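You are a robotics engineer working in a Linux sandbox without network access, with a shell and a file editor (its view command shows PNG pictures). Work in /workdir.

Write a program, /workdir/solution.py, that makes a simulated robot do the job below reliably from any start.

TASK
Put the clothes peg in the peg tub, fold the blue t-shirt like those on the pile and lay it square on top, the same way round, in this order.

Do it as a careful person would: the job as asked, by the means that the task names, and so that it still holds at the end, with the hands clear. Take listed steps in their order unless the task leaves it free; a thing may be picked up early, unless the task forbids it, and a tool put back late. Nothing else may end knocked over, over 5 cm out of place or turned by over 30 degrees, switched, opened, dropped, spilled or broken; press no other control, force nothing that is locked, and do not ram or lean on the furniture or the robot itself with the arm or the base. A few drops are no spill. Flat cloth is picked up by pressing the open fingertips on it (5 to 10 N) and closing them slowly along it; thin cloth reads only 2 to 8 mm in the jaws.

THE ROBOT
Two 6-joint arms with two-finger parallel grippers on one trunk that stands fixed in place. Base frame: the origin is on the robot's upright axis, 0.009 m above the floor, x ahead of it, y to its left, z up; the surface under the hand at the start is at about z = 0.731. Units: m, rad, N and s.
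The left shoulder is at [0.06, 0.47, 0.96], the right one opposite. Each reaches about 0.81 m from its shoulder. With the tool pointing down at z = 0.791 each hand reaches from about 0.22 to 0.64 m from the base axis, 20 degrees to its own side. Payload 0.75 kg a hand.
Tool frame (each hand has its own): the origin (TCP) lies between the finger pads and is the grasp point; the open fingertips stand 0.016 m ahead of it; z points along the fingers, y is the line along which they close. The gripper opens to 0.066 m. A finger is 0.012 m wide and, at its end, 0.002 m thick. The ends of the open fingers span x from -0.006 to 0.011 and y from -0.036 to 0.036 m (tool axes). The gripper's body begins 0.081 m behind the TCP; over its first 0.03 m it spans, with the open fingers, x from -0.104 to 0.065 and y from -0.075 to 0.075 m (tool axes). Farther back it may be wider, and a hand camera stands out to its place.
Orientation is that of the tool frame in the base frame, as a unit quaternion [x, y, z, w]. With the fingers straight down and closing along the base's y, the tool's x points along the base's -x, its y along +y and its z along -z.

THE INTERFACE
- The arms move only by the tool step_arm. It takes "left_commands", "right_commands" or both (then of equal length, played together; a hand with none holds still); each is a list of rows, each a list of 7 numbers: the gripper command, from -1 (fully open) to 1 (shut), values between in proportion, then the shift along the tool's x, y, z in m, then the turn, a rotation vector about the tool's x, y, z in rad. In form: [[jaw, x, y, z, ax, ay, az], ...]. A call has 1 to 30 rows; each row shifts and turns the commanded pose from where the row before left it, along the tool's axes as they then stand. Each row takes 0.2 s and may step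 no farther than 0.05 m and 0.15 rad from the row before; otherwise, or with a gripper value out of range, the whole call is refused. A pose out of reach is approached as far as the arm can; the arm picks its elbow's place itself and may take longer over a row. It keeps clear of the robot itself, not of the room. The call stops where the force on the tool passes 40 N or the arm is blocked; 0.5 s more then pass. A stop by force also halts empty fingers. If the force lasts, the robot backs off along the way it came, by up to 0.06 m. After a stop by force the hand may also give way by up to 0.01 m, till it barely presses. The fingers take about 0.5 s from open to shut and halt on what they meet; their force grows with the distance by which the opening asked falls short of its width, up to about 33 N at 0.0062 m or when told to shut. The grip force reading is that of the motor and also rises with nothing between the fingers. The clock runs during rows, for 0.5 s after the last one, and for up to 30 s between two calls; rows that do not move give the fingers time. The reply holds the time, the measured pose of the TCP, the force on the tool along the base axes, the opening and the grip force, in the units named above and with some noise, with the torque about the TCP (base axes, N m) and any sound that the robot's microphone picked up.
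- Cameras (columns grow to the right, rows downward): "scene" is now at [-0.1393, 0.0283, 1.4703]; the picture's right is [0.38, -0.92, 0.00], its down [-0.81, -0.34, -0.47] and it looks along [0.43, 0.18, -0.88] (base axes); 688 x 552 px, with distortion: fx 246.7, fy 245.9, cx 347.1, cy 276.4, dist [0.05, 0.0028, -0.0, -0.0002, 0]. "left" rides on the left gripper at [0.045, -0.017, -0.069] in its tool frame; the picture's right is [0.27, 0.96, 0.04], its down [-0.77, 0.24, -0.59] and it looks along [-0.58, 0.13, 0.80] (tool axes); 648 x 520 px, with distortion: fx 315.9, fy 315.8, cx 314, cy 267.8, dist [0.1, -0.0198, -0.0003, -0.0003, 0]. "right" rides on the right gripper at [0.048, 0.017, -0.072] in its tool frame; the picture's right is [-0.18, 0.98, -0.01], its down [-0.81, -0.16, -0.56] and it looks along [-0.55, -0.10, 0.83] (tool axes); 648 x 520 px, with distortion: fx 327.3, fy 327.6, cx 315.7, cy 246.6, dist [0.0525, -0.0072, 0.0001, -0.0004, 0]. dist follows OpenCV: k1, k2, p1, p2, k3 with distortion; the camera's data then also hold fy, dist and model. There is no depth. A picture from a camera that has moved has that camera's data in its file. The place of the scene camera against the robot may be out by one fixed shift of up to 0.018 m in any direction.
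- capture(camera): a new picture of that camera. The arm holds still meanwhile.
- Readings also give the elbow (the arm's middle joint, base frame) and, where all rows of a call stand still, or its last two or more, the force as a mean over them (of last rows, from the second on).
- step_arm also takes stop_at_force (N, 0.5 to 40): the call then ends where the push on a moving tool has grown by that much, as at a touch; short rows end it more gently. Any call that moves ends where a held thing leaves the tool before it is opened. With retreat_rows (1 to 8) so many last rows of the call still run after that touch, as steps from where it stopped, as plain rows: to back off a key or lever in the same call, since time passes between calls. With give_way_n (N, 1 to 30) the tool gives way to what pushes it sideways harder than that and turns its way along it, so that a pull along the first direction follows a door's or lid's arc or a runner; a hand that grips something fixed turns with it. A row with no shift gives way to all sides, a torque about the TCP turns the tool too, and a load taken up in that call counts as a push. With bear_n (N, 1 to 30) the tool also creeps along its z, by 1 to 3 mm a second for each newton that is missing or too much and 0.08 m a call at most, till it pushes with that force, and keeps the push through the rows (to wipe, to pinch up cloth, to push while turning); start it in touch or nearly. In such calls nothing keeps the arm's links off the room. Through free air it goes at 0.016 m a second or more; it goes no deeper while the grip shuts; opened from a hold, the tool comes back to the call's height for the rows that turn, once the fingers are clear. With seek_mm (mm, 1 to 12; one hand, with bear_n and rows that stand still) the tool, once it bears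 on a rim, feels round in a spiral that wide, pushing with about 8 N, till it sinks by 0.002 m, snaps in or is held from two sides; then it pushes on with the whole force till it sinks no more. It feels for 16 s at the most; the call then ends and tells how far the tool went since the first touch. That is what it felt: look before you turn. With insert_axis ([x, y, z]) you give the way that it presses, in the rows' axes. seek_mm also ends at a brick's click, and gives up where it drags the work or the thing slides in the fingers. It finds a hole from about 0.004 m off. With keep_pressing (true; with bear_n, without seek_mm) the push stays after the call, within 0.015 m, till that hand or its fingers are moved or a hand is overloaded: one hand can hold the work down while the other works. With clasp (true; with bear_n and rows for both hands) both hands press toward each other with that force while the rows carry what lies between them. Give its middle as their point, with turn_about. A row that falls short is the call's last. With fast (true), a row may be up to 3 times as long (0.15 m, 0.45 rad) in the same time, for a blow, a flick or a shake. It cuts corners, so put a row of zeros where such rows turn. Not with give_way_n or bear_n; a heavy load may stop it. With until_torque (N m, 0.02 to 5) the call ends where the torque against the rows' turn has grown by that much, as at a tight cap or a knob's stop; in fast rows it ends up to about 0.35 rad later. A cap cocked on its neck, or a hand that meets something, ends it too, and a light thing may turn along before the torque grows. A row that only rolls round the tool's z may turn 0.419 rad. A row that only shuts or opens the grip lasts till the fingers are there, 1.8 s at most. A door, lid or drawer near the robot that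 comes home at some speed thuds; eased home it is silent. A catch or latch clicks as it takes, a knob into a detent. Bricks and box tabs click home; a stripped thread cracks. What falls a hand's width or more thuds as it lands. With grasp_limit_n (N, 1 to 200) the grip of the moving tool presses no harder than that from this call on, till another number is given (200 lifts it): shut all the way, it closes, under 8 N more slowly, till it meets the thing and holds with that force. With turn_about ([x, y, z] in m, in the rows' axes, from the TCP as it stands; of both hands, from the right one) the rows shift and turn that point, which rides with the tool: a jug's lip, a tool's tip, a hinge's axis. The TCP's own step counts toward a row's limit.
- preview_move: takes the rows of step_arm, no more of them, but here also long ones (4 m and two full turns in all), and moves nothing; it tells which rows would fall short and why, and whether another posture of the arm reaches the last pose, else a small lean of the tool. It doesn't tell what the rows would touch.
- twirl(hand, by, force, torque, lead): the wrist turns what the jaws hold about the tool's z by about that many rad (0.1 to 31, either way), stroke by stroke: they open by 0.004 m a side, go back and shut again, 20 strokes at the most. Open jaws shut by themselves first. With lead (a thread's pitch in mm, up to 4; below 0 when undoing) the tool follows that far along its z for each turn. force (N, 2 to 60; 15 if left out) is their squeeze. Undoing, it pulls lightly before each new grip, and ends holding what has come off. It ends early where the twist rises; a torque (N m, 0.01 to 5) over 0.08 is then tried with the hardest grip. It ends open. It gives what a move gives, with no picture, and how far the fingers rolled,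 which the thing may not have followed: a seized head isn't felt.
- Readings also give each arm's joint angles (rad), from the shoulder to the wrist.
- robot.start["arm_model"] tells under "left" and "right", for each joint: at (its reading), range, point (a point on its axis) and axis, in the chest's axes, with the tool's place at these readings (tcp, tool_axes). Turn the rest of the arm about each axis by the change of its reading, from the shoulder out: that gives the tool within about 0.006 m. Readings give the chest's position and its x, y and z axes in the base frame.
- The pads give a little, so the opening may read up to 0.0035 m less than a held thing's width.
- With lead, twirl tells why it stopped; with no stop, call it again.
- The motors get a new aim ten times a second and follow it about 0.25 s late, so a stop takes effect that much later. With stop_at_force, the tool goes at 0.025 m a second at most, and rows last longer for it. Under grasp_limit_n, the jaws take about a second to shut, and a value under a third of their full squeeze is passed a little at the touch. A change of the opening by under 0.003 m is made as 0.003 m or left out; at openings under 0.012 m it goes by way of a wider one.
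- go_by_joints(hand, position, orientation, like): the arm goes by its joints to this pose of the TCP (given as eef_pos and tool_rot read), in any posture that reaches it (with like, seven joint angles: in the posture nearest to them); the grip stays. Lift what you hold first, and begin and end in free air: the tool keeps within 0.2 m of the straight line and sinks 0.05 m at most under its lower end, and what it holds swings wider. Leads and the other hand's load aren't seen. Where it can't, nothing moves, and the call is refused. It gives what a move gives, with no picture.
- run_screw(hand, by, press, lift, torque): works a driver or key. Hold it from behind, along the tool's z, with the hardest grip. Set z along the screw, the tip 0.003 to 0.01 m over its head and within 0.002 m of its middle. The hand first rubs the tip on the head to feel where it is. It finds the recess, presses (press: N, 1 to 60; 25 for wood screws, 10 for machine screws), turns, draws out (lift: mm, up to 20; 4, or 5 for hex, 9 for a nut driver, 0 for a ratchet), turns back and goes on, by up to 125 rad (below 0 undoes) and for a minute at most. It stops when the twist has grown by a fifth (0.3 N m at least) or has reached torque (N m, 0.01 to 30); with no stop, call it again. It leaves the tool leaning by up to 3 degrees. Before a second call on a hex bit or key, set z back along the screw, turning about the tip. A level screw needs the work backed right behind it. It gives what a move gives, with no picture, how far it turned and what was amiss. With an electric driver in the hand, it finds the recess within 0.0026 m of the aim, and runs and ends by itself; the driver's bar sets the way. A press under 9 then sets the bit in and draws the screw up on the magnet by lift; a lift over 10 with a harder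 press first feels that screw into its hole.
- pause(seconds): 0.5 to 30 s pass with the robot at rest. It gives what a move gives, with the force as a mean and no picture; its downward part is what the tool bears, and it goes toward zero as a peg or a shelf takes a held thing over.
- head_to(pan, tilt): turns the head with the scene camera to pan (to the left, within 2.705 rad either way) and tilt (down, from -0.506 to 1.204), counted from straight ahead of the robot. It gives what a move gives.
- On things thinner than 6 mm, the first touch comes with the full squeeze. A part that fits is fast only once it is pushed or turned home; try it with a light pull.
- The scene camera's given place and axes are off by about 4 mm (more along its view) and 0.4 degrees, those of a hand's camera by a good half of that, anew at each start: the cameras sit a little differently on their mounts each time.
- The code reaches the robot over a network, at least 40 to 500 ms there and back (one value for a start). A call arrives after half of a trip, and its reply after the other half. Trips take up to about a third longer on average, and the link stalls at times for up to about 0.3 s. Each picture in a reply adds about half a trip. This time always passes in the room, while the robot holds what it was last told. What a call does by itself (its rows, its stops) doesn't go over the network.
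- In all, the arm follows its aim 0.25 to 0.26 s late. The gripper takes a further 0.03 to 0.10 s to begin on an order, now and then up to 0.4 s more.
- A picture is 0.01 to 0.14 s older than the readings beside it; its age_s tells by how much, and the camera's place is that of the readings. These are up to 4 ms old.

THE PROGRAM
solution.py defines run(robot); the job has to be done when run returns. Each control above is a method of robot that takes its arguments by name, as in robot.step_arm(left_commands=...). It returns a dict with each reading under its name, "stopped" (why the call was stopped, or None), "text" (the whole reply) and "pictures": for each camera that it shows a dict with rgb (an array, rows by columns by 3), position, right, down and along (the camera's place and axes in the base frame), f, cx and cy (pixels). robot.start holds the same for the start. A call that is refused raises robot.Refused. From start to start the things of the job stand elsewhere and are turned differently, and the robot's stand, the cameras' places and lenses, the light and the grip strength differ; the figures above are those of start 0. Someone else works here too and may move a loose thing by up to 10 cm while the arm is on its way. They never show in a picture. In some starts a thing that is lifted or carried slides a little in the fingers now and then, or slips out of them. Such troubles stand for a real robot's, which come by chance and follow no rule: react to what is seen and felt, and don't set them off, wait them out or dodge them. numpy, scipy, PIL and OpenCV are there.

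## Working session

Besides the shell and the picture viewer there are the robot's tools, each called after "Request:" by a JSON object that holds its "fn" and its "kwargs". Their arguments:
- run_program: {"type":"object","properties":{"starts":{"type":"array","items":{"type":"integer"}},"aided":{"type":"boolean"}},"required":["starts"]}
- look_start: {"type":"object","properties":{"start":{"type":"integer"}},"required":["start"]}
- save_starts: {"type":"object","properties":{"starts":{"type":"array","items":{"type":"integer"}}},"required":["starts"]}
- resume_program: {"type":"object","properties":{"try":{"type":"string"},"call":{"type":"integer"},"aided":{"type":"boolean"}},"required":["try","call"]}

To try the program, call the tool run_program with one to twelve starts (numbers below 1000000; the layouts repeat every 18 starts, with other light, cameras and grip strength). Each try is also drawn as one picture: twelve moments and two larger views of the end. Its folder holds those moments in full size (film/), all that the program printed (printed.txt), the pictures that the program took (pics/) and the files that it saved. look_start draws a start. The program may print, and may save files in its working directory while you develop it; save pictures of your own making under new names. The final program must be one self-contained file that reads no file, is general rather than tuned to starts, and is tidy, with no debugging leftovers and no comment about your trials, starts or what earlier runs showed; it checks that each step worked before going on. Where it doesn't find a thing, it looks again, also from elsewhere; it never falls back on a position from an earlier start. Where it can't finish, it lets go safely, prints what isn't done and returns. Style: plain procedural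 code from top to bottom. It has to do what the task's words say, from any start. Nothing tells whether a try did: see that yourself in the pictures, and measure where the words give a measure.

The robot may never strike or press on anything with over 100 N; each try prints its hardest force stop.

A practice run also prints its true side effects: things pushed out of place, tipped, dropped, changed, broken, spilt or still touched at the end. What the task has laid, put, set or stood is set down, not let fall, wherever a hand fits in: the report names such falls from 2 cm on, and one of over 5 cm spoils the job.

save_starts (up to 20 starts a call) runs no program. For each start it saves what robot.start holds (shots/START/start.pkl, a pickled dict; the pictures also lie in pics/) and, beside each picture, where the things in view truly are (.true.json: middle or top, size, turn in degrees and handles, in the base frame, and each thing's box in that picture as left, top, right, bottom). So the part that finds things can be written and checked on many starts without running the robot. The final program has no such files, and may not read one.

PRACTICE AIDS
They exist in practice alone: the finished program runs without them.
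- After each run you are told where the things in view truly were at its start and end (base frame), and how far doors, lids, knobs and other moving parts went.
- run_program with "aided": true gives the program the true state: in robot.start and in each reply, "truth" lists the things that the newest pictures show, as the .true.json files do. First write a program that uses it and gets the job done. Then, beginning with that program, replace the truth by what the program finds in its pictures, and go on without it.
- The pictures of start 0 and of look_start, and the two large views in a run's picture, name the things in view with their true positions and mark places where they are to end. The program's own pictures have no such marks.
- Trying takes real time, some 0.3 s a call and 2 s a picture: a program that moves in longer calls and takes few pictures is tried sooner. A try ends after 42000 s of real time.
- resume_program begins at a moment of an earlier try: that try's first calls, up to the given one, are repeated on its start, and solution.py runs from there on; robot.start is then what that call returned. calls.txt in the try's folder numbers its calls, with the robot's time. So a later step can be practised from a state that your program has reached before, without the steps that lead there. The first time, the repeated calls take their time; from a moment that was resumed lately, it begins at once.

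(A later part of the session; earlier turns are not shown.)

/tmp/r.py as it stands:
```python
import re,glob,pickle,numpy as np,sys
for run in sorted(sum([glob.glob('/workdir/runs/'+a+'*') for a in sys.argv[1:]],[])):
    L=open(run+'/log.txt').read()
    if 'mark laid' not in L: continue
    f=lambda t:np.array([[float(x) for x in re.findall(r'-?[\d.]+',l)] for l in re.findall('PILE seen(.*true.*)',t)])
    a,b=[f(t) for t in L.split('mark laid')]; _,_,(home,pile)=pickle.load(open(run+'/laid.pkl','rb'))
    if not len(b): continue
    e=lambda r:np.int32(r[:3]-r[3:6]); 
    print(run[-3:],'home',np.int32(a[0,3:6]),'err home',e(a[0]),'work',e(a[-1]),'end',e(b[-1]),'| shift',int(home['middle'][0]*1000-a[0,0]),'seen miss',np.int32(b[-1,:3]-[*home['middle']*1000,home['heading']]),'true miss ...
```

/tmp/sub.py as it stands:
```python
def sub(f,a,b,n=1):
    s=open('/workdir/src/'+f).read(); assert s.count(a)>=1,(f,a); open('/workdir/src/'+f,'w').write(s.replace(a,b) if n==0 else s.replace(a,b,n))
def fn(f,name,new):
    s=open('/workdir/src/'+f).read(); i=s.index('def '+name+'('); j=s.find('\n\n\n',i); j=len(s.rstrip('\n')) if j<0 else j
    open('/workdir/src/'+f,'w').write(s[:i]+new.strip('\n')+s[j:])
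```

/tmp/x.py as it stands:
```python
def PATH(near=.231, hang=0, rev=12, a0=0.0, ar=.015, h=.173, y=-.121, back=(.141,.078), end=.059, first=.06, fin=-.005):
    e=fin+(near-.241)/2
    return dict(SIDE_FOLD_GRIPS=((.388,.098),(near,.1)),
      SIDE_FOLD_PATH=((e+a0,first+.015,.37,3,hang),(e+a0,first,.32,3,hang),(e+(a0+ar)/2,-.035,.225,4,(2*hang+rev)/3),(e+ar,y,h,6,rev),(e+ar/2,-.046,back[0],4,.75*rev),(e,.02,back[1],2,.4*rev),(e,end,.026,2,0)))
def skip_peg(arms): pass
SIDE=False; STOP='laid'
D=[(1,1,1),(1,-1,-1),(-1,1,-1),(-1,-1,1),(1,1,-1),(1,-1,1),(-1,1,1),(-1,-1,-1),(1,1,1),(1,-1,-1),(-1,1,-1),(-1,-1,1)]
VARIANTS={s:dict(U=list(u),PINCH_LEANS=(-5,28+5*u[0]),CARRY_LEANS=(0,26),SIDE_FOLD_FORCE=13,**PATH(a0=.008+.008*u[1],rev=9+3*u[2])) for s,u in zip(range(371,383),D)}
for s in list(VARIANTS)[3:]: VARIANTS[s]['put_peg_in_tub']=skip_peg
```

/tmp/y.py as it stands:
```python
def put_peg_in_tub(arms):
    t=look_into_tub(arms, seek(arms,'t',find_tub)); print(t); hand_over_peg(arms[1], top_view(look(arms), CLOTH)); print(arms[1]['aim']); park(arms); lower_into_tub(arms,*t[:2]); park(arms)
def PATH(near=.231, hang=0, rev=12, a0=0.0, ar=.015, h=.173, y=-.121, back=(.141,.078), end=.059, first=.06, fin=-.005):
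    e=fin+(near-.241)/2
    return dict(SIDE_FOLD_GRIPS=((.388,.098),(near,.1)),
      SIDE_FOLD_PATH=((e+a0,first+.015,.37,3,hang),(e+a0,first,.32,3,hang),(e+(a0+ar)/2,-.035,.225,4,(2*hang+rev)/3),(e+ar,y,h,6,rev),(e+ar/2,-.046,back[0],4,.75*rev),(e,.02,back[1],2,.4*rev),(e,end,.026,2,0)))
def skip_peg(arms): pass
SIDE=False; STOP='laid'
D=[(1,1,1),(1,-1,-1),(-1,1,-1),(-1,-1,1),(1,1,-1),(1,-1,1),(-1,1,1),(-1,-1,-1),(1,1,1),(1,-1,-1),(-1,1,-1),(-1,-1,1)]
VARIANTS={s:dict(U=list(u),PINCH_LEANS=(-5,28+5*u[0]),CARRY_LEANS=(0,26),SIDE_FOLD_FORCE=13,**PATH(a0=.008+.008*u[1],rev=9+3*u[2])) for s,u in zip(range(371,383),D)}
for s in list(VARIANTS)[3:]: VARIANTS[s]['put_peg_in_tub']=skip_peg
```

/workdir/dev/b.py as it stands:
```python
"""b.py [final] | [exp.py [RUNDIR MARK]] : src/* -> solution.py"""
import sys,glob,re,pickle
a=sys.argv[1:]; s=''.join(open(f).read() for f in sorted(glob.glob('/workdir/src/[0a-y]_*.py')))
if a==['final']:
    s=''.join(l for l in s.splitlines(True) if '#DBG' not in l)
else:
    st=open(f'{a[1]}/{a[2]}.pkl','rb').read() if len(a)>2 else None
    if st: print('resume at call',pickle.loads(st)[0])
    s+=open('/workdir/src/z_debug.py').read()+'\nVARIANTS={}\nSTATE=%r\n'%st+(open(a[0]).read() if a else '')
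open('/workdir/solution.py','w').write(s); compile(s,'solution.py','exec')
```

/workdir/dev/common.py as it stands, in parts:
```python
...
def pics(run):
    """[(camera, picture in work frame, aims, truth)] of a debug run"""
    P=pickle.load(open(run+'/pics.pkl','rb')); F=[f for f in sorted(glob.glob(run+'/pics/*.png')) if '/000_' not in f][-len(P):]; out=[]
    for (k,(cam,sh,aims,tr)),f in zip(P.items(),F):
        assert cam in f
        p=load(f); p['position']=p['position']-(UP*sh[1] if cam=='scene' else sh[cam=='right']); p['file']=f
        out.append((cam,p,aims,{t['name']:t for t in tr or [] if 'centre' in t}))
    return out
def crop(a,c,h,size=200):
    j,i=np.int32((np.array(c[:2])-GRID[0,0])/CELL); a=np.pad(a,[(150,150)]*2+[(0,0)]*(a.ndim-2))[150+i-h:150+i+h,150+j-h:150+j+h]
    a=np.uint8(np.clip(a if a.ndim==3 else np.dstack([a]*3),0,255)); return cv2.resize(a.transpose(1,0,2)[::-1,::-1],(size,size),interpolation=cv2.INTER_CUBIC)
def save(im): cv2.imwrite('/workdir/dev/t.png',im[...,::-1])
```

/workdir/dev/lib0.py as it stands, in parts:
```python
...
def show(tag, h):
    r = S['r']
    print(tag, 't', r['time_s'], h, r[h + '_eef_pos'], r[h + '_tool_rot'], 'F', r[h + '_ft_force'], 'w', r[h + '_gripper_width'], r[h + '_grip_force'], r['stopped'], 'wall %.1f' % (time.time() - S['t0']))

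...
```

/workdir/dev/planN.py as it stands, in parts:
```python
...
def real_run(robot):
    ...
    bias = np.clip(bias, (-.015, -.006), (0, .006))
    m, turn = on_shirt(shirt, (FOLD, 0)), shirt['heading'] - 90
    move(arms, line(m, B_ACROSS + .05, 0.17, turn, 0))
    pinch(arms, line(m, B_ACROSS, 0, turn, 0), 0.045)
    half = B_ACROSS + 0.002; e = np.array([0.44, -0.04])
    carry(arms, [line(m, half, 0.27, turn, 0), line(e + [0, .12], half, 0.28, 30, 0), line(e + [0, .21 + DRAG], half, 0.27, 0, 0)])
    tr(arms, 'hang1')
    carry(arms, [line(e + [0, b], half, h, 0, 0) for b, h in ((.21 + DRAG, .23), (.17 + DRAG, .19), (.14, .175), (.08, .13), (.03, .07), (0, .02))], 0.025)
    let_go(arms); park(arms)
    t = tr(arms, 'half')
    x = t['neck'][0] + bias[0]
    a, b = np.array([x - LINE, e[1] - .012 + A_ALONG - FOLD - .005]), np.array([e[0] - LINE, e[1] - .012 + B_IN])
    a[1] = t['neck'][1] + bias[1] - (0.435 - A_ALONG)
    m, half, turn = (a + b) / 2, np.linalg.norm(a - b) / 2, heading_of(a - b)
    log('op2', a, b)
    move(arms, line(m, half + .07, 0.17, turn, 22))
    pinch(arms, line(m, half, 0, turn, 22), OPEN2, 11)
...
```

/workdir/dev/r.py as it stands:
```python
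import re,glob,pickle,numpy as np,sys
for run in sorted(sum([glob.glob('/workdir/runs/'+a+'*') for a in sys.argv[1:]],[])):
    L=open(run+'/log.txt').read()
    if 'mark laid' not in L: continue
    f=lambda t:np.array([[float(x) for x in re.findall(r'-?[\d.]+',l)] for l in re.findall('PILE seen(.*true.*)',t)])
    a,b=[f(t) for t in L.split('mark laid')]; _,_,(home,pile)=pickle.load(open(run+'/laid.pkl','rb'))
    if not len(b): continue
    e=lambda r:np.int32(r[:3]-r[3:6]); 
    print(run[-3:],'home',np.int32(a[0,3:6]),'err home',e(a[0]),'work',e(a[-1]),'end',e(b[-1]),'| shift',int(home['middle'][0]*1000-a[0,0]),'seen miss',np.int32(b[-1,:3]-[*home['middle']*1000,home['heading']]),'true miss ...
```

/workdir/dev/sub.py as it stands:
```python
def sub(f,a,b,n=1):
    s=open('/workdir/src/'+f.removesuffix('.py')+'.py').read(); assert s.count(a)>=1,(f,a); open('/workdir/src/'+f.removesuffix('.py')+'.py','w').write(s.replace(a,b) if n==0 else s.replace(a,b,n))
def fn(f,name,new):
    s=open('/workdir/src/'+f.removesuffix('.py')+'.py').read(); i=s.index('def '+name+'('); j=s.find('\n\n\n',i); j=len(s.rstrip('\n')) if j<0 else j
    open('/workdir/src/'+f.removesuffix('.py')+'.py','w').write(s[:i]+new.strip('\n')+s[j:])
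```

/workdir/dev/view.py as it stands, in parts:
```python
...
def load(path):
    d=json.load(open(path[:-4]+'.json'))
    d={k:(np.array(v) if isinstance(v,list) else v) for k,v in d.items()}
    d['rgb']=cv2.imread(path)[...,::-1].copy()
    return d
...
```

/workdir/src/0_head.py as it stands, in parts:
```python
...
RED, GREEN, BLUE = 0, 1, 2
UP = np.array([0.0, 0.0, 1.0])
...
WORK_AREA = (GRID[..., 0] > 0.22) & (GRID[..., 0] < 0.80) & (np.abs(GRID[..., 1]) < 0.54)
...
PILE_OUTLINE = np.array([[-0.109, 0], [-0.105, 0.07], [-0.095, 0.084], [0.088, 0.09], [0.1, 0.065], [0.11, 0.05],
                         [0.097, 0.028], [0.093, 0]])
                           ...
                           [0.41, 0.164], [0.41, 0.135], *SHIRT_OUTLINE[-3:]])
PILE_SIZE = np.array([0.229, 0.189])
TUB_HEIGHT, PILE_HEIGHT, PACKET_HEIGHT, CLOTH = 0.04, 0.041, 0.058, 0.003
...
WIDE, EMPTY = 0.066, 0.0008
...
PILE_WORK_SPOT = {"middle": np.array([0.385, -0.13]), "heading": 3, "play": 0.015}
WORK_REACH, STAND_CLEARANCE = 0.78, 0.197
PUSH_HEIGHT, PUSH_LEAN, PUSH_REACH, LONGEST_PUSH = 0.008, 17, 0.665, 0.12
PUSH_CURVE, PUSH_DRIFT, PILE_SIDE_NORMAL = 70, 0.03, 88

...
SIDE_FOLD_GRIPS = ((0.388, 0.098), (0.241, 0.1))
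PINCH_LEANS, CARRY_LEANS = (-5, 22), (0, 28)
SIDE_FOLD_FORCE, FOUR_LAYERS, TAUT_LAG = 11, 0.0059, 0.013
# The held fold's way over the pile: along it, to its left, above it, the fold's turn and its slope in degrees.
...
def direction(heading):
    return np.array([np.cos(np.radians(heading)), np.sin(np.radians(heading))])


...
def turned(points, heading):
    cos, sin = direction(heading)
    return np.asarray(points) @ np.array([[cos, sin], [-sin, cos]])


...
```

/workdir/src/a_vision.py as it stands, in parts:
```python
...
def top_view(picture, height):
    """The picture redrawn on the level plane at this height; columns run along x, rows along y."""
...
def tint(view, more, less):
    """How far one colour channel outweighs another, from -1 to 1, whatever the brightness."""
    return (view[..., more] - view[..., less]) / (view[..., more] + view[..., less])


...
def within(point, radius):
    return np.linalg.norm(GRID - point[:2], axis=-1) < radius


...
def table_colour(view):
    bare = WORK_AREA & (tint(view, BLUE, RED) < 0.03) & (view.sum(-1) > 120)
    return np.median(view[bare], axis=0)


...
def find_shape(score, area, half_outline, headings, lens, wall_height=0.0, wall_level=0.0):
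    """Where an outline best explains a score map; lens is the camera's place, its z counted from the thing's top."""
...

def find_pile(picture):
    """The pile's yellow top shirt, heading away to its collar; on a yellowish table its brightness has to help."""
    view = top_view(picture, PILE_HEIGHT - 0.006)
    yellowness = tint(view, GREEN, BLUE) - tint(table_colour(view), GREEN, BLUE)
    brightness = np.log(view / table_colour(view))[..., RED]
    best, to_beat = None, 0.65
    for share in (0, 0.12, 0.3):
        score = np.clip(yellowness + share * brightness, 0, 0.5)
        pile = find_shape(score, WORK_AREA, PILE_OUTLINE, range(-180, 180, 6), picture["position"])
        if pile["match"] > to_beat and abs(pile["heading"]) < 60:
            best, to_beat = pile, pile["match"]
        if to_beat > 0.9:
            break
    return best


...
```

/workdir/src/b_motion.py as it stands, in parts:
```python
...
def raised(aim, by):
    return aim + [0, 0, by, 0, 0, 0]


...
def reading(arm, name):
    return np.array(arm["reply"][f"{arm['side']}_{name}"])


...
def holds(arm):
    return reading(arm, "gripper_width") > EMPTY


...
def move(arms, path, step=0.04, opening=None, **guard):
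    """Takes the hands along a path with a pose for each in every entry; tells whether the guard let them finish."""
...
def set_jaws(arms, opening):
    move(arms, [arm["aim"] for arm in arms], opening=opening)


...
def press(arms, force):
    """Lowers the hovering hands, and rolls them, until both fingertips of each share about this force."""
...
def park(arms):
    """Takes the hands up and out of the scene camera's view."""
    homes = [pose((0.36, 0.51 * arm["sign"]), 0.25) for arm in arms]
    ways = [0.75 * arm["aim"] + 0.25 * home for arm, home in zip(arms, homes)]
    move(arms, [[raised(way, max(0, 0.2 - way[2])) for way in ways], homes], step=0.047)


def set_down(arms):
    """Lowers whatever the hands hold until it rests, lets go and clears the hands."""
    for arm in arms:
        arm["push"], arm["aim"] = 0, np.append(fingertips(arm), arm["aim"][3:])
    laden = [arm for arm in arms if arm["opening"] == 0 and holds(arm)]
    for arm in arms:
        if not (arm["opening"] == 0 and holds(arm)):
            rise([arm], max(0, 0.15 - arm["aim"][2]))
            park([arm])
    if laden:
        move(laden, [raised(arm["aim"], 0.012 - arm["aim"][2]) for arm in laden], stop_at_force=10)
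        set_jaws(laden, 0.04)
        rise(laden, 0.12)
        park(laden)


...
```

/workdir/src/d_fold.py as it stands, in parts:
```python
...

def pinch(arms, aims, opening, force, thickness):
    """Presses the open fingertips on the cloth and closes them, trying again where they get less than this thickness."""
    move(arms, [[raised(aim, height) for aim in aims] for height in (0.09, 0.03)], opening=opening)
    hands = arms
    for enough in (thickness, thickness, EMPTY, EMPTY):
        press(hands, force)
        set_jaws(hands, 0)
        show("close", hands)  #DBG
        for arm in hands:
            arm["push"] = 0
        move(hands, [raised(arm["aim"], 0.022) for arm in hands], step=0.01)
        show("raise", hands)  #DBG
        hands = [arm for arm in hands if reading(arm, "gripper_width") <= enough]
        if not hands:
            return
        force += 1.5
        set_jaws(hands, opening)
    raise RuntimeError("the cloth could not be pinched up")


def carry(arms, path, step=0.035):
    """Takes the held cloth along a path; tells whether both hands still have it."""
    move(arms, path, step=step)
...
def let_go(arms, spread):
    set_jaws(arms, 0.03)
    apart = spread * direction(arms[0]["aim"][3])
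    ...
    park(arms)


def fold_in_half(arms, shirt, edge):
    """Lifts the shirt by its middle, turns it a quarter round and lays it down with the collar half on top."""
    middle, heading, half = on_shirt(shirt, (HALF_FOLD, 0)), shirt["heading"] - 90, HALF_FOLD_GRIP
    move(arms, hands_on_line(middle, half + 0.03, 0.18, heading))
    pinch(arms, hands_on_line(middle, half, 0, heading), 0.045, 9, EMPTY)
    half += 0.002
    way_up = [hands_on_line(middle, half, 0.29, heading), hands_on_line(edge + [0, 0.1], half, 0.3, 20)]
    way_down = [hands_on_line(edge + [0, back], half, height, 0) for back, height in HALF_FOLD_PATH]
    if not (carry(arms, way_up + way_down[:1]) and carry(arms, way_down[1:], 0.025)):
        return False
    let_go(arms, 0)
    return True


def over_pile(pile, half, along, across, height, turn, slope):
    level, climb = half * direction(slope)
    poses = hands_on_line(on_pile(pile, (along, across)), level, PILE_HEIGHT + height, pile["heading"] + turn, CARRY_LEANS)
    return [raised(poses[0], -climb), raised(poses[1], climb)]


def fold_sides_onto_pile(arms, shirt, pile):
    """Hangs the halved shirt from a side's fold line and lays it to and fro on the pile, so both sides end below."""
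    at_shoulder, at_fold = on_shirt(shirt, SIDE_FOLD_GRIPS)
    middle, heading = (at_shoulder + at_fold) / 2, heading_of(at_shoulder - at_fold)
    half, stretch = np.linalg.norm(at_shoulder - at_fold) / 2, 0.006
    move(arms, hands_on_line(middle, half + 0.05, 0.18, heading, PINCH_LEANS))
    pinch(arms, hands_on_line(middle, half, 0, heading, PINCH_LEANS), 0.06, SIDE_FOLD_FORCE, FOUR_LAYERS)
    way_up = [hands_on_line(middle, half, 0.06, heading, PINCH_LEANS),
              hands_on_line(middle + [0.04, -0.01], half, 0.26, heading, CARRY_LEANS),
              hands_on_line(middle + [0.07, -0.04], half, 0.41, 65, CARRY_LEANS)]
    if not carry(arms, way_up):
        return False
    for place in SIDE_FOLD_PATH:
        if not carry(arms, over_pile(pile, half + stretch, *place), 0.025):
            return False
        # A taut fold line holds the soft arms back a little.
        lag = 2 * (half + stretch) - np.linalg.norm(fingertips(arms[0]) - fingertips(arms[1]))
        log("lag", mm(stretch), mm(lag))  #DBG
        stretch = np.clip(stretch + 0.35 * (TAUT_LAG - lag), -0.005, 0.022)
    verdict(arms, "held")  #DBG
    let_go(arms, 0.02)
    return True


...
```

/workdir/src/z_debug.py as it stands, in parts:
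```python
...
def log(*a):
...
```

View /workdir/dev/t.png

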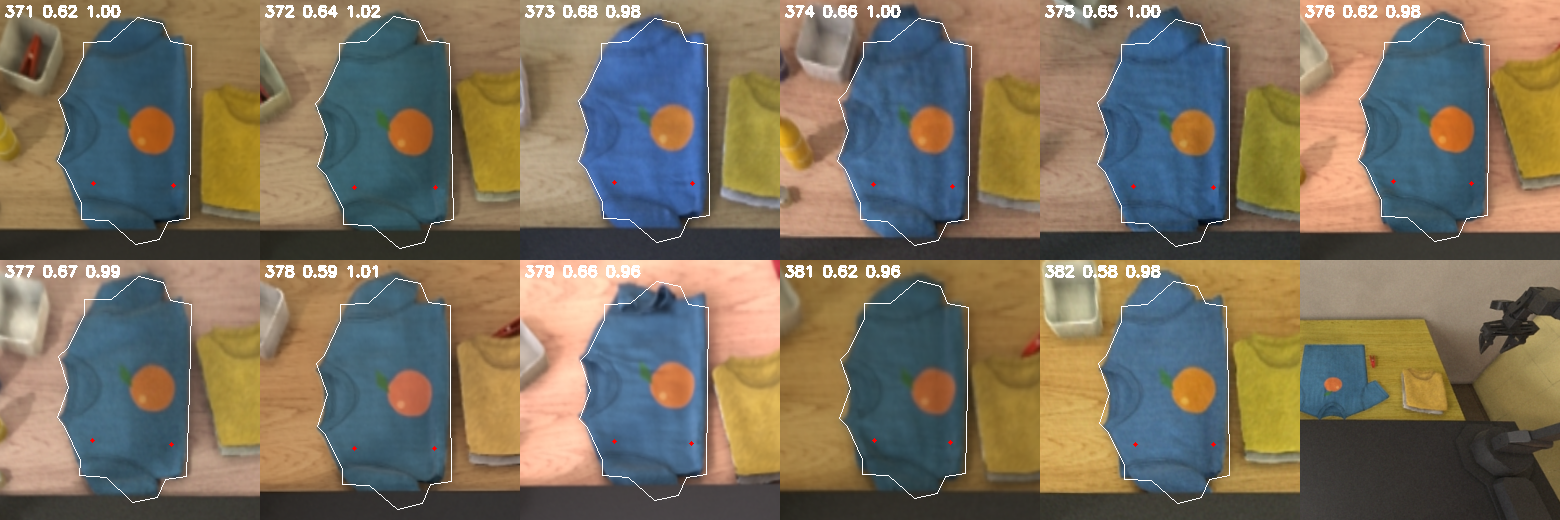

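```bash
cd /workdir; cat > dev/w.py <<'EOF'
import sys,glob,re
for run in sorted(sum([glob.glob('/workdir/runs/'+a+'*') for a in sys.argv[1:]],[])):
    L=open(run+'/log.txt').read()
    if 'mark half' not in L: continue
    L=L.split('mark half')[1]; o=[]
    for s in 'lr':
        w=re.findall(r' (close|raise|carry) +t *\d+ %s .* w ([\d.]+)'%s,L); c=[x for k,x in w if k=='carry']
        o.append(' '.join(x for k,x in w if k!='carry')+' > '+' '.join(c[:1]+c[-1:]))
    if min(map(float,re.findall(r'\d\.\d',' '.join(o))),default=9)<5.8 or len(' '.join(o))>38: print(run.split('/')[-1].replace('start',''),'L',o[0],'| R',o[1])
EOF
python3 dev/w.py 027 028 029 030 031 032
```

```text
028_307 L 6.5 6.1 > 6.1 5.1 | R 6.1 5.4 > 5.4 5.4
028_310 L 6.7 6.5 > 6.5 6.2 | R 6.2 6.2 > 5.4 5.1
029_329 L 6.2 6.2 > 6.2 4.9 | R 7.0 6.7 > 6.7 6.5
029_330 L 6.7 6.3 > 6.1 4.8 | R 7.0 6.7 > 6.7 6.6
029_332 L 6.0 6.0 > 5.8 5.6 | R 6.8 6.8 > 6.8 6.4
029_339 L 7.3 7.0 > 7.0 6.8 | R 6.1 4.8 > 4.6 4.6
030_347 L 6.7 6.7 > 6.4 6.4 | R 4.9 4.6 4.9 4.9 7.2 7.0 > 6.7 6.1
031_357 L 6.0 6.0 > 6.0 5.7 | R 7.0 6.8 > 6.8 6.2
031_364 L 6.5 6.5 > 6.1 6.1 | R 6.5 5.8 6.1 5.4 6.1 4.7 > 4.7 4.3
031_369 L 5.7 5.7 6.4 6.2 > 6.2 6.2 | R 6.4 6.2 > 6.2 6.2
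031_370 L 6.0 6.0 > 6.0 5.7 | R 5.1 5.1 7.1 6.9 > 6.9 6.9
032_371 L 5.9 5.9 7.9 7.3 > 7.3 7.3 | R 7.3 6.9 > 6.9 6.6
032_372 L 7.3 6.7 > 6.7 6.4 | R 6.2 5.0 4.5 4.2 6.7 6.4 > 6.2 4.8
032_374 L 6.6 6.6 > 6.6 6.3 | R 6.6 6.6 > 6.3 5.3
032_375 L 6.8 6.7 > 6.7 6.5 | R 6.8 6.3 > 6.1 4.4
032_377 L 7.0 6.5 > 6.5 6.2 | R 6.5 4.6 6.7 6.7 > 6.5 6.5
032_378 L 7.5 7.0 > 7.0 6.7 | R 6.7 6.0 > 5.0 4.5
032_381 L 6.2 5.9 7.0 7.0 > 6.6 6.6 | R 6.6 6.6 > 6.6 6.6
032_382 L 6.6 6.3 > 6.3 5.9 | R 4.6 4.6 6.6 5.9 5.9 4.3 > 4.3 4.0
```

```bash
cd /workdir; ls dev | tr '\n' ' '; ls shots | wc -l; cat dev/common.py; cat > /tmp/t.py <<'EOF'
exec(open('/workdir/dev/common.py').read())
for run in ['032_start380','030_start352','031_start341','032_start382','032_start378']:
    P=[p for p in pics('/workdir/runs/'+run) if p[0]=='scene']; p=P[2]
    v=top_view(p[1],.035); T={t['name']:t for t in p[-1]}; c=np.array(T['folded yellow t-shirt']['centre'][:2])
    print(run,table_colour(v),np.median(v[within(c,.06)],0), np.median(v[within(c+[.17,0],.04)],0))
EOF
python3 /tmp/t.py
```

```text
b.py common.py cu.py dry.py fit.py g.sh h.py hd.py kin.py lg.sh lib0.py lib1.py lib2.py lib3.py m.py mk.py ov.py ov0.png ov1.png p.py planB.py planC.py planD.py planH.py planN.py planQ.py planU.py r.py sag.py stiff.py sub.py t.png tv.py v.py view.py vn.py w.py xl.py 80
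import sys,glob,pickle,json,os
sys.path.insert(0,'/workdir/dev')
from view import load
exec(open('/workdir/src/0_head.py').read()+open('/workdir/src/a_vision.py').read())
def pics(run):
    """[(camera, picture in work frame, aims, truth)] of a debug run"""
    P=pickle.load(open(run+'/pics.pkl','rb')); F=[f for f in sorted(glob.glob(run+'/pics/*.png')) if '/000_' not in f][-len(P):]; out=[]
    for (k,(cam,sh,aims,tr)),f in zip(P.items(),F):
        assert cam in f
        p=load(f); p['position']=p['position']-(UP*sh[1] if cam=='scene' else sh[cam=='right']); p['file']=f
        out.append((cam,p,aims,{t['name']:t for t in tr or [] if 'centre' in t}))
    return out
def crop(a,c,h,size=200):
    j,i=np.int32((np.array(c[:2])-GRID[0,0])/CELL); a=np.pad(a,[(150,150)]*2+[(0,0)]*(a.ndim-2))[150+i-h:150+i+h,150+j-h:150+j+h]
    a=np.uint8(np.clip(a if a.ndim==3 else np.dstack([a]*3),0,255)); return cv2.resize(a.transpose(1,0,2)[::-1,::-1],(size,size),interpolation=cv2.INTER_CUBIC)
def save(im): cv2.imwrite('/workdir/dev/t.png',im[...,::-1])Traceback (most recent call last):
  File "/tmp/t.py", line 4, in <module>
    v=top_view(p[1],.035); T={t['name']:t for t in p[-1]}; c=np.array(T['folded yellow t-shirt']['centre'][:2])
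                              ~^^^^^^^^
TypeError: string indices must be integers, not 'str'
```

```bash
cd /workdir; cat > /tmp/t.py <<'EOF'
exec(open('/workdir/dev/common.py').read())
D=[]
for run in sorted(glob.glob('/workdir/runs/0[23]*')):
    if not os.path.exists(run+'/pics.pkl'): continue
    try: P=[p for p in pics(run) if p[0]=='scene']
    except Exception: continue
    if P and 'folded yellow t-shirt' in P[0][3] and P[0][3]['blue t-shirt']['centre'][2]<.76: D.append((run[-12:],P[0][1],P[0][3]))
seen={d[0][-3:] for d in D}
for s in sorted(glob.glob('/workdir/shots/*')):
    f=glob.glob(s+'/pics/*scene.png')[0]; p=load(f); T={t['name']:t for t in json.load(open(f[:-4]+'.true.json')) if 'centre' in t} if isinstance(json.load(open(f[:-4]+'.true.json')),list) else {}
    if 'folded yellow t-shirt' in T:
        p['position']=p['position']-UP*(T['folded yellow t-shirt']['centre'][2]-.031); D.append(('shot'+s.split('/')[-1],p,T))
pickle.dump(D,open('/tmp/scenes.pkl','wb')); print(len(D))
A=[]
for n,p,T in D:
    v=top_view(p,.035); c=np.array(T['folded yellow t-shirt']['centre'][:2]); t,y=table_colour(v),np.median(v[within(c,.06)],0); d=np.log(y/t)
    A.append((tint(y,GREEN,BLUE)-tint(t,GREEN,BLUE),tint(y,RED,GREEN)-tint(t,RED,GREEN),d[0],n,t,y))
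A.sort(key=lambda a:a[0])
for a in [a for a in A if 'shot' not in a[3] or a[5].sum()>250][:14]: print(np.round(a[:3],2),a[3],a[4].round(),a[5].round())
print(np.percentile([a[:3] for a in A if 'shot' not in a[3]],[0,5,50,95,100],axis=0).round(2))
EOF
python3 /tmp/t.py
```

```text
126
[-0.01  0.04  0.13] 032_start380 [163. 138.  57.] [185. 144.  61.]
[ 0.05 -0.01  0.16] 023_start223 [163. 132.  73.] [191. 159.  77.]
[0.06 0.02 0.12] 030_start352 [186. 158.  72.] [210. 172.  68.]
[0.06 0.02 0.12] 031_start352 [186. 158.  72.] [210. 172.  67.]
[0.07 0.05 0.03] 024_start245 [164. 140.  85.] [170. 132.  69.]
[ 0.07 -0.02  0.18] 032_start378 [168. 125.  83.] [201. 157.  89.]
[0.07 0.01 0.03] 029_start332 [170. 141.  71.] [175. 143.  60.]
[ 0.08 -0.01 -0.17] 026_start284 [165. 132.  78.] [139. 112.  56.]
[ 0.09 -0.01 -0.02] 024_start236 [150. 142.  76.] [147. 142.  62.]
[0.09 0.01 0.06] 022_start206 [189. 144.  96.] [201. 151.  83.]
[ 0.1  -0.01  0.06] 032_start381 [147. 115.  61.] [157. 126.  54.]
[0.11 0.01 0.02] 022_start198 [189. 158.  88.] [193. 159.  69.]
[ 0.12 -0.01 -0.01] 026_start281 [209. 177. 111.] [206. 177.  86.]
[ 0.12 -0.02 -0.15] 028_start317 [188. 165.  87.] [162. 149.  59.]
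[[-0.01 -0.09 -0.29]
 [ 0.07 -0.06 -0.12]
 [ 0.25 -0.01  0.03]
 [ 0.4   0.04  0.2 ]
 [ 0.49  0.06  0.32]]
```

```bash
cd /workdir; cat > /tmp/t.py <<'EOF'
exec(open('/workdir/dev/common.py').read())
D={d[0]:d for d in pickle.load(open('/tmp/scenes.pkl','rb'))}
R=[]
for n in '032_start380 023_start223 030_start352 024_start245 029_start332 026_start284 024_start236'.split():
    _,p,T=D[n]; v=top_view(p,.035); c=np.array(T['folded yellow t-shirt']['centre'][:2]); t=table_colour(v)
    s=(v[...,0]+v[...,1]-2*v[...,2])/(t[0]+t[1]-2*t[2])
    R.append(np.vstack([crop(v,c,95,190),crop(s*170,c,95,190)]))
save(np.hstack(R))
EOF
python3 /tmp/t.py
```

```text
(no output)
```

View /workdir/dev/t.png

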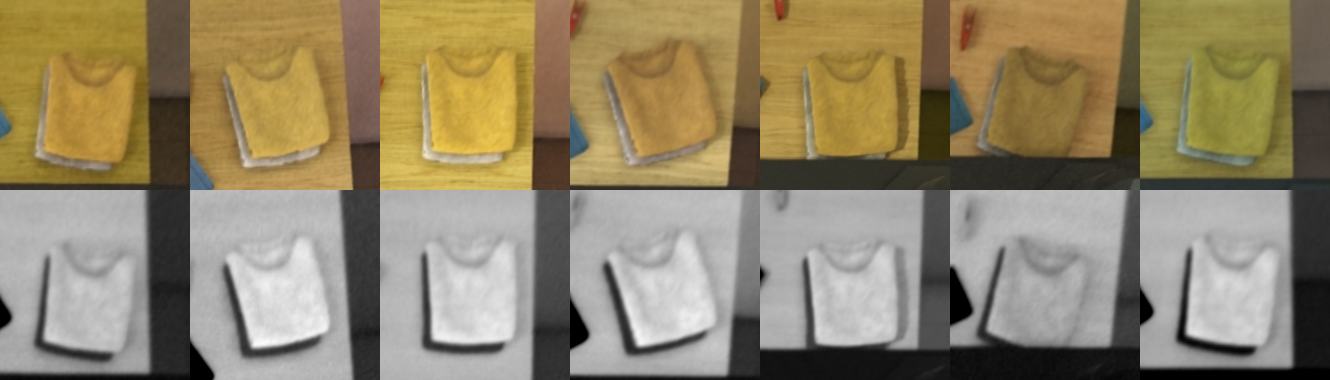

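```bash
cd /workdir; cat > /tmp/ed.py <<'EOF'
exec(open('/workdir/dev/sub.py').read())
fn('a_vision','find_pile','''def find_pile(picture):
    """The pile's yellow top shirt, heading away to its collar, by the colour mix that sets it off from the table."""
    view = top_view(picture, PILE_HEIGHT - 0.006)
    contrast = np.log(view / table_colour(view))
    best, to_beat = None, 0.65
    for mix in PILE_COLOUR_MIXES:
        score = np.clip(contrast @ np.float32(mix), 0, 0.6) * (tint(view, GREEN, BLUE) > 0.05)
        pile = find_shape(score, WORK_AREA, PILE_OUTLINE, range(-180, 180, 6), picture["position"])
        if pile["match"] > to_beat and abs(pile["heading"]) < 60:
            best, to_beat = pile, pile["match"]
        if to_beat > 0.9:
            break
    return best
''')
sub('0_head','PILE_SIZE =','PILE_COLOUR_MIXES = ((0, 0.45, -0.45), (0.12, 0.45, -0.45), (0.3, 0.45, -0.45), (0.8, -0.4, -0.2), (-0.4, 0.5, -0.3))\nPILE_SIZE =')
fn('d_fold','pinch','''def pinch(arms, aims, opening, force, thickness):
    """Presses the open fingertips on the cloth and closes them, again where they get less than this thickness."""
    move(arms, [[raised(aim, height) for aim in aims] for height in (0.09, 0.03)], opening=opening)
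    hands = arms
    for enough in (thickness, thickness, EMPTY, EMPTY):
        press(hands, force)
        set_jaws(hands, 0)
        show("close", hands)  #DBG
        for arm in hands:
            if reading(arm, "gripper_width") <= enough:
                # Opening under the same press spreads the gathered cloth out again.
                set_jaws([arm], opening)
            arm["push"] = 0
        move(hands, [raised(arm["aim"], 0.022) for arm in hands], step=0.01)
        show("raise", hands)  #DBG
        hands = [arm for arm in hands if not holds(arm)]
        if not hands:
            return
        force += 1.5
        set_jaws(hands, opening)
    raise RuntimeError("the cloth could not be pinched up")
''')
sub('b_motion','return reading(arm, "gripper_width") > EMPTY','return arm["opening"] == 0 and reading(arm, "gripper_width") > EMPTY')
sub('b_motion','if arm["opening"] == 0 and holds(arm)]','if holds(arm)]')
sub('b_motion','if not (arm["opening"] == 0 and holds(arm)):','if not holds(arm):')
sub('0_head','= 11, 0.0059, 0.013','= 13, 0.004, 0.013')
EOF
cp src/a_vision.py /tmp/old_vision.py; python3 /tmp/ed.py; cat > dev/tp.py <<'EOF'
exec(open('/workdir/dev/common.py').read())
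if len(sys.argv)>1: exec(open(sys.argv[1]).read())
E=[]
for n,p,T in pickle.load(open('/tmp/scenes.pkl','rb')):
    if 'shot' in n: continue
    y=T['folded yellow t-shirt']; r=find_pile(p)
    if r is None: print(n,None); continue
    e=[*(1000*(r['middle']-y['centre'][:2])),r['heading']-y['yaw']-90,r['match']]; E.append(e)
    if e[3]<.85 or abs(e[2])>4: print(n,np.round(e,2))
print(len(E),np.mean(E,0).round(2),np.std(E,0).round(2))
EOF
python3 dev/tp.py > /tmp/a.txt & python3 dev/tp.py /tmp/old_vision.py > /tmp/b.txt; wait; cat /tmp/a.txt; echo OLD; cat /tmp/b.txt
```

```text
023_start223 [-12.     6.     0.     0.83]
024_start236 [-8.   -9.    0.    0.82]
026_start284 [-17.     8.     2.     0.84]
030_start352 [-10.    -4.     0.     0.82]
031_start352 [-10.    -4.     0.     0.81]
032_start380 [-24.     1.    -2.     0.79]
126 [-12.02   3.49   0.6    0.94] [7.27 5.81 0.69 0.03]
OLD
023_start223 [-12.     6.     0.     0.83]
024_start236 [-8.   -9.    0.    0.82]
024_start245 [ -1.   -10.     0.     0.84]
026_start284 [-17.     8.     3.     0.84]
030_start352 [-10.     2.     1.     0.75]
031_start352 [-10.     2.     0.     0.74]
032_start380 None
125 [-11.81   3.48   0.63   0.95] [7.22 5.82 0.7  0.04]
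```

```bash
cd /workdir; python3 dev/r.py 030 031; grep -E 'PILE| push ' runs/031_start356/log.txt | cut -c1-130; python3 -c "
import pickle; s=pickle.load(open('shots/0/start.pkl','rb')); m=s['arm_model']['right']; print([j['range'] for j in m['joints']] if 'joints' in m else m.keys())"
```

```text
342 home [ 413 -313   11] err home [-5  1  0] work [-14  97  -2] end [-7 -2  1] | shift 0 seen miss [ 0  9 -6] true miss [ 2 13 -7] white [ 2 -1  5] 2
343 home [ 395 -312   13] err home [-13  10   0] work [-30  95  -4] end [-15   7   3] | shift 0 seen miss [-2  6  4] true miss [ 0 10  1] white [1 0 3] 3
345 home [ 405 -332   18] err home [-17  -4   0] work [-34 109  -7] end [-19  -5   2] | shift 0 seen miss [0 0 0] true miss [ 2  2 -2] white [ 3 -5  3] 3
347 home [ 377 -360   -9] err home [-21  -2   1] work [-18  88   0] end [-24  -2  -1] | shift 0 seen miss [ 5  0 -4] true miss [ 8  0 -2] white [ 2 -1  0] 3
349 home [ 490 -296   14] err home [-18   8   0] work [-50 114   4] end [-19   7   2] | shift 0 seen miss [ 9 -1 -4] true miss [10  0 -6] white [ 0 -5  3] 3
350 home [ 329 -361    4] err home [-21   5   0] work [-21 104  -5] end [-21   5   1] | shift 5 seen miss [-2  5  0] true miss [ 3  6 -1] white [ 2 -1  4] 3
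353 home [ 383 -418   16] err home [-1  4  1] work [ -5 110  -6] end [-3  4  3] | shift 0 seen miss [ 3  0 -5] true miss [ 5  1 -7] white [4 1 2] 3
354 home [ 421 -323    6] err home [-15   1   1] work [-29 115  -3] end [-17  -2   2] | shift 0 seen miss [ 6  4 -4] true miss [ 8  8 -5] white [ 0 -6  3] 3
355 home [ 339 -333   -4] err home [-13  -1   0] work [-12   0   1] end [-14   1   1] | shift 0 seen miss [ 15   0 -10] true miss [ 16  -1 -11] white [-3 -4  4] 3
341 home [ 441 -367    6] err home [-13  -5   0] work [-24  78   3] end [-6 -3 12] | shift 0 seen miss [17  6  2] true miss [ 11   5 -10] white [ 0 -8  4] 3
352 home [ 450 -346    1] err home [-12   4   1] work [-30  82   7] end [-16   2   0] | shift -1 seen miss [ 1  2 -2] true miss [ 4  2 -2] white [ 1 -4  3] 4
356 home [ 315 -410  -16] err home [ 7 10  2] work [ 14 122   6] end [2 6 2] | shift 20 seen miss [25 -8  1] true miss [50 -4  1] white [-2 -3  1] 3
357 home [ 344 -365   -1] err home [-18  13   1] work [-5 97 -6] end [-18  13   1] | shift 0 seen miss [ 1  0 -1] true miss [ 1  0 -1] white [ 2 -2  3] 3
358 home [ 451 -335    5] err home [-3 -9  0] work [-22  78   7] end [ -3 -10   1] | shift 0 seen miss [20  1 -5] true miss [21  2 -6] white [-3 -7  3] 5
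362 home [ 370 -349   -7] err home [-14   3   1] work [-10  80   1] end [-15   4  -1] | shift 0 seen miss [ 6 -2 -7] true miss [ 7 -3 -5] white [0 0 1] 3
363 home [ 405 -332   18] err home [-3  0  0] work [-21 114  -6] end [-7 -2  3] | shift 0 seen miss [ 0 -1  1] true miss [ 4  1 -2] white [ 4 -4  2] 3
364 home [ 380 -334  -10] err home [-22  12   1] work [-18 115   1] end [ -36 -120  -11] | shift 0 seen miss [ 2 -1 -2] true miss [ 16 131  10] white [ -15 -129  -11] 3
365 home [ 377 -360   -9] err home [-17   2   1] work [-11  98   1] end [-17   2   1] | shift 0 seen miss [17 -1 -3] true miss [17 -1 -3] white [ 0 -4  2] 3
369 home [ 429 -324   -2] err home [-15   6   0] work [-24  79   7] end [-19   6   2] | shift 0 seen miss [ 9 -1  3] true miss [14 -1  2] white [-2  2  1] 4
370 home [ 450 -346    1] err home [-10   0   0] work [-24  84   7] end [-10   1   2] | shift 0 seen miss [ 2 -1 -4] true miss [ 3 -2 -6] white [ 0 -6  3] 4
PILE seen [322, -400] -14 true [315, -410] -16.0 white [-2, -1] -2.0
 90 push   t145 r [337, -395, 9] e [3, -1, 0] ln17 Fz 0.8 mx-0.01 w 66.0 floor 1 turn 4
PILE seen [348, -314] -12 true [343, -322] -14.0 white [-5, -6] 0.0
111 push   t178 r [367, -290, 10] e [-1, 0, -1] ln18 Fz 1.3 mx0.04 w 66.0 floor 2 turn 7
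PILE seen [368, -206] -5 true [364, -212] -7.0 white [-3, -1] 0.0
128 push   t208 r [380, -177, 10] e [2, -1, 1] ln17 Fz 1.8 mx0.02 w 66.0 floor 1 turn 4
PILE seen [378, -90] -1 true [364, -212] -7.0 white [-3, -1] 0.0
PILE seen [378, -90] -1 true [375, -95] -3.0 white [-1, 2] 0.0
163 push   t273 l [398, -97, 16] e [9, 2, 9] ln22 Fz 4.4 mx0.13 w 66.0 floor -1 turn -5
PILE seen [387, -191] 0 true [384, -195] -3.0 white [-1, 5] 0.0
171 push   t294 r [405, -205, 14] e [0, 2, 1] ln17 Fz -1.0 mx0.05 w 66.0 floor 4 turn -7
PILE seen [385, -304] -6 true [381, -309] -8.0 white [-3, 2] -1.0
193 push   t328 r [404, -312, 14] e [1, 2, 2] ln17 Fz -1.8 mx0.00 w 66.0 floor 4 turn -7
PILE seen [367, -408] -13 true [365, -414] -15.0 white [-4, -4] -1.0
dict_keys(['at', 'range', 'point', 'axis', 'slides', 'tcp', 'tool_axes'])
```

```bash
cd /workdir; python3 -c "
import pickle; s=pickle.load(open('shots/0/start.pkl','rb')); m=s['arm_model']['right']; print(m['range'])"; cat > /tmp/ed.py <<'EOF'
exec(open('/workdir/dev/sub.py').read())
sub('0_head','0.78, 0.197','0.78, 0.183'); sub('0_head','= 70, 0.03, 88','= 100, 0.035, 88')
sub('0_head','PINCH_LEANS, CARRY_LEANS = (-5, 22), (0, 28)','PINCH_LEANS, CARRY_LEANS, LAY_TILT, LAY_SWEEP = (-5, 28), (0, 26), 0, 0')
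fn('d_fold','let_go','''def let_go(arms, spread=0.0, sweep=0.0):
    """Opens the hands and lifts them away, apart by the spread and over the pinched fold by the sweep."""
    set_jaws(arms, 0.03)
    ways = [[arm["aim"] + [*turned((arm["sign"] * apart, sweep), arm["aim"][3]), height, 0, 0, 0] for arm in arms]
            for apart, height in ((spread / 4, 0.02), (spread, 0.08))]
    move(arms, ways, step=0.025)
    park(arms)
''')
sub('d_fold','let_go(arms, 0)','let_go(arms)'); sub('d_fold','let_go(arms, 0.02)','let_go(arms, 0.02, LAY_SWEEP)')
sub('d_fold','''    return [raised(poses[0], -climb)''','''    poses[:, 4:] -= LAY_TILT * (height < 0.05) * direction(poses[0, 3] + 90)
    return [raised(poses[0], -climb)''')
EOF
python3 /tmp/ed.py
cat > dev/xl.py <<'EOF'
def PATH(near=.231, lat=.1, hang=0, rev=11, a0=0.008, ar=.015, h=.173, y=-.121, back=(.141,.078), end=.059, first=.06, fin=-.005, turn=6):
    e=fin+(near-.241)/2
    return dict(SIDE_FOLD_GRIPS=((.388,.098),(near,lat)),
      SIDE_FOLD_PATH=((e+a0,first+.015,.37,3,hang),(e+a0,first,.32,3,hang),(e+(a0+ar)/2,-.035,.225,turn*2/3,(2*hang+rev)/3),(e+ar,y,h,turn,rev),(e+ar/2,-.046,back[0],turn*2/3,.75*rev),(e,.02,back[1],2,.4*rev),(e,end,.026,2,0)))
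def skip_peg(arms): pass
D=[(1,1,1),(1,-1,-1),(-1,1,-1),(-1,-1,1),(1,1,-1),(1,-1,1),(-1,1,1),(-1,-1,-1),(1,1,1),(1,-1,-1),(-1,1,-1),(-1,-1,1)]
EOF
cat dev/xl.py > /tmp/x.py; cat >> /tmp/x.py <<'EOF'
SIDE=False
VARIANTS={s:dict(U=list(u),LAY_TILT=12+12*u[1],LAY_SWEEP=.017+.017*u[2],**PATH(turn=9.5+3.5*u[0],y=-.119)) for s,u in zip([380,*range(383,394)],D)}
EOF
cat /tmp/e.py /tmp/x.py > /tmp/y.py; python3 dev/b.py /tmp/y.py; python3 dev/dry.py runs/019_start121 | tail -3 | cut -c1-200; python3 dev/b.py /tmp/x.py
```

```text
[[-3.05433, 3.05433], [-1.81514, 1.22173], [0.0, 0.0], [0.03491, 3.10669], [-3.05433, 3.05433], [-1.8326, 2.19911], [-3.05433, 3.05433]]
FAILED the pile could not be slid to its place
end wall 16
```

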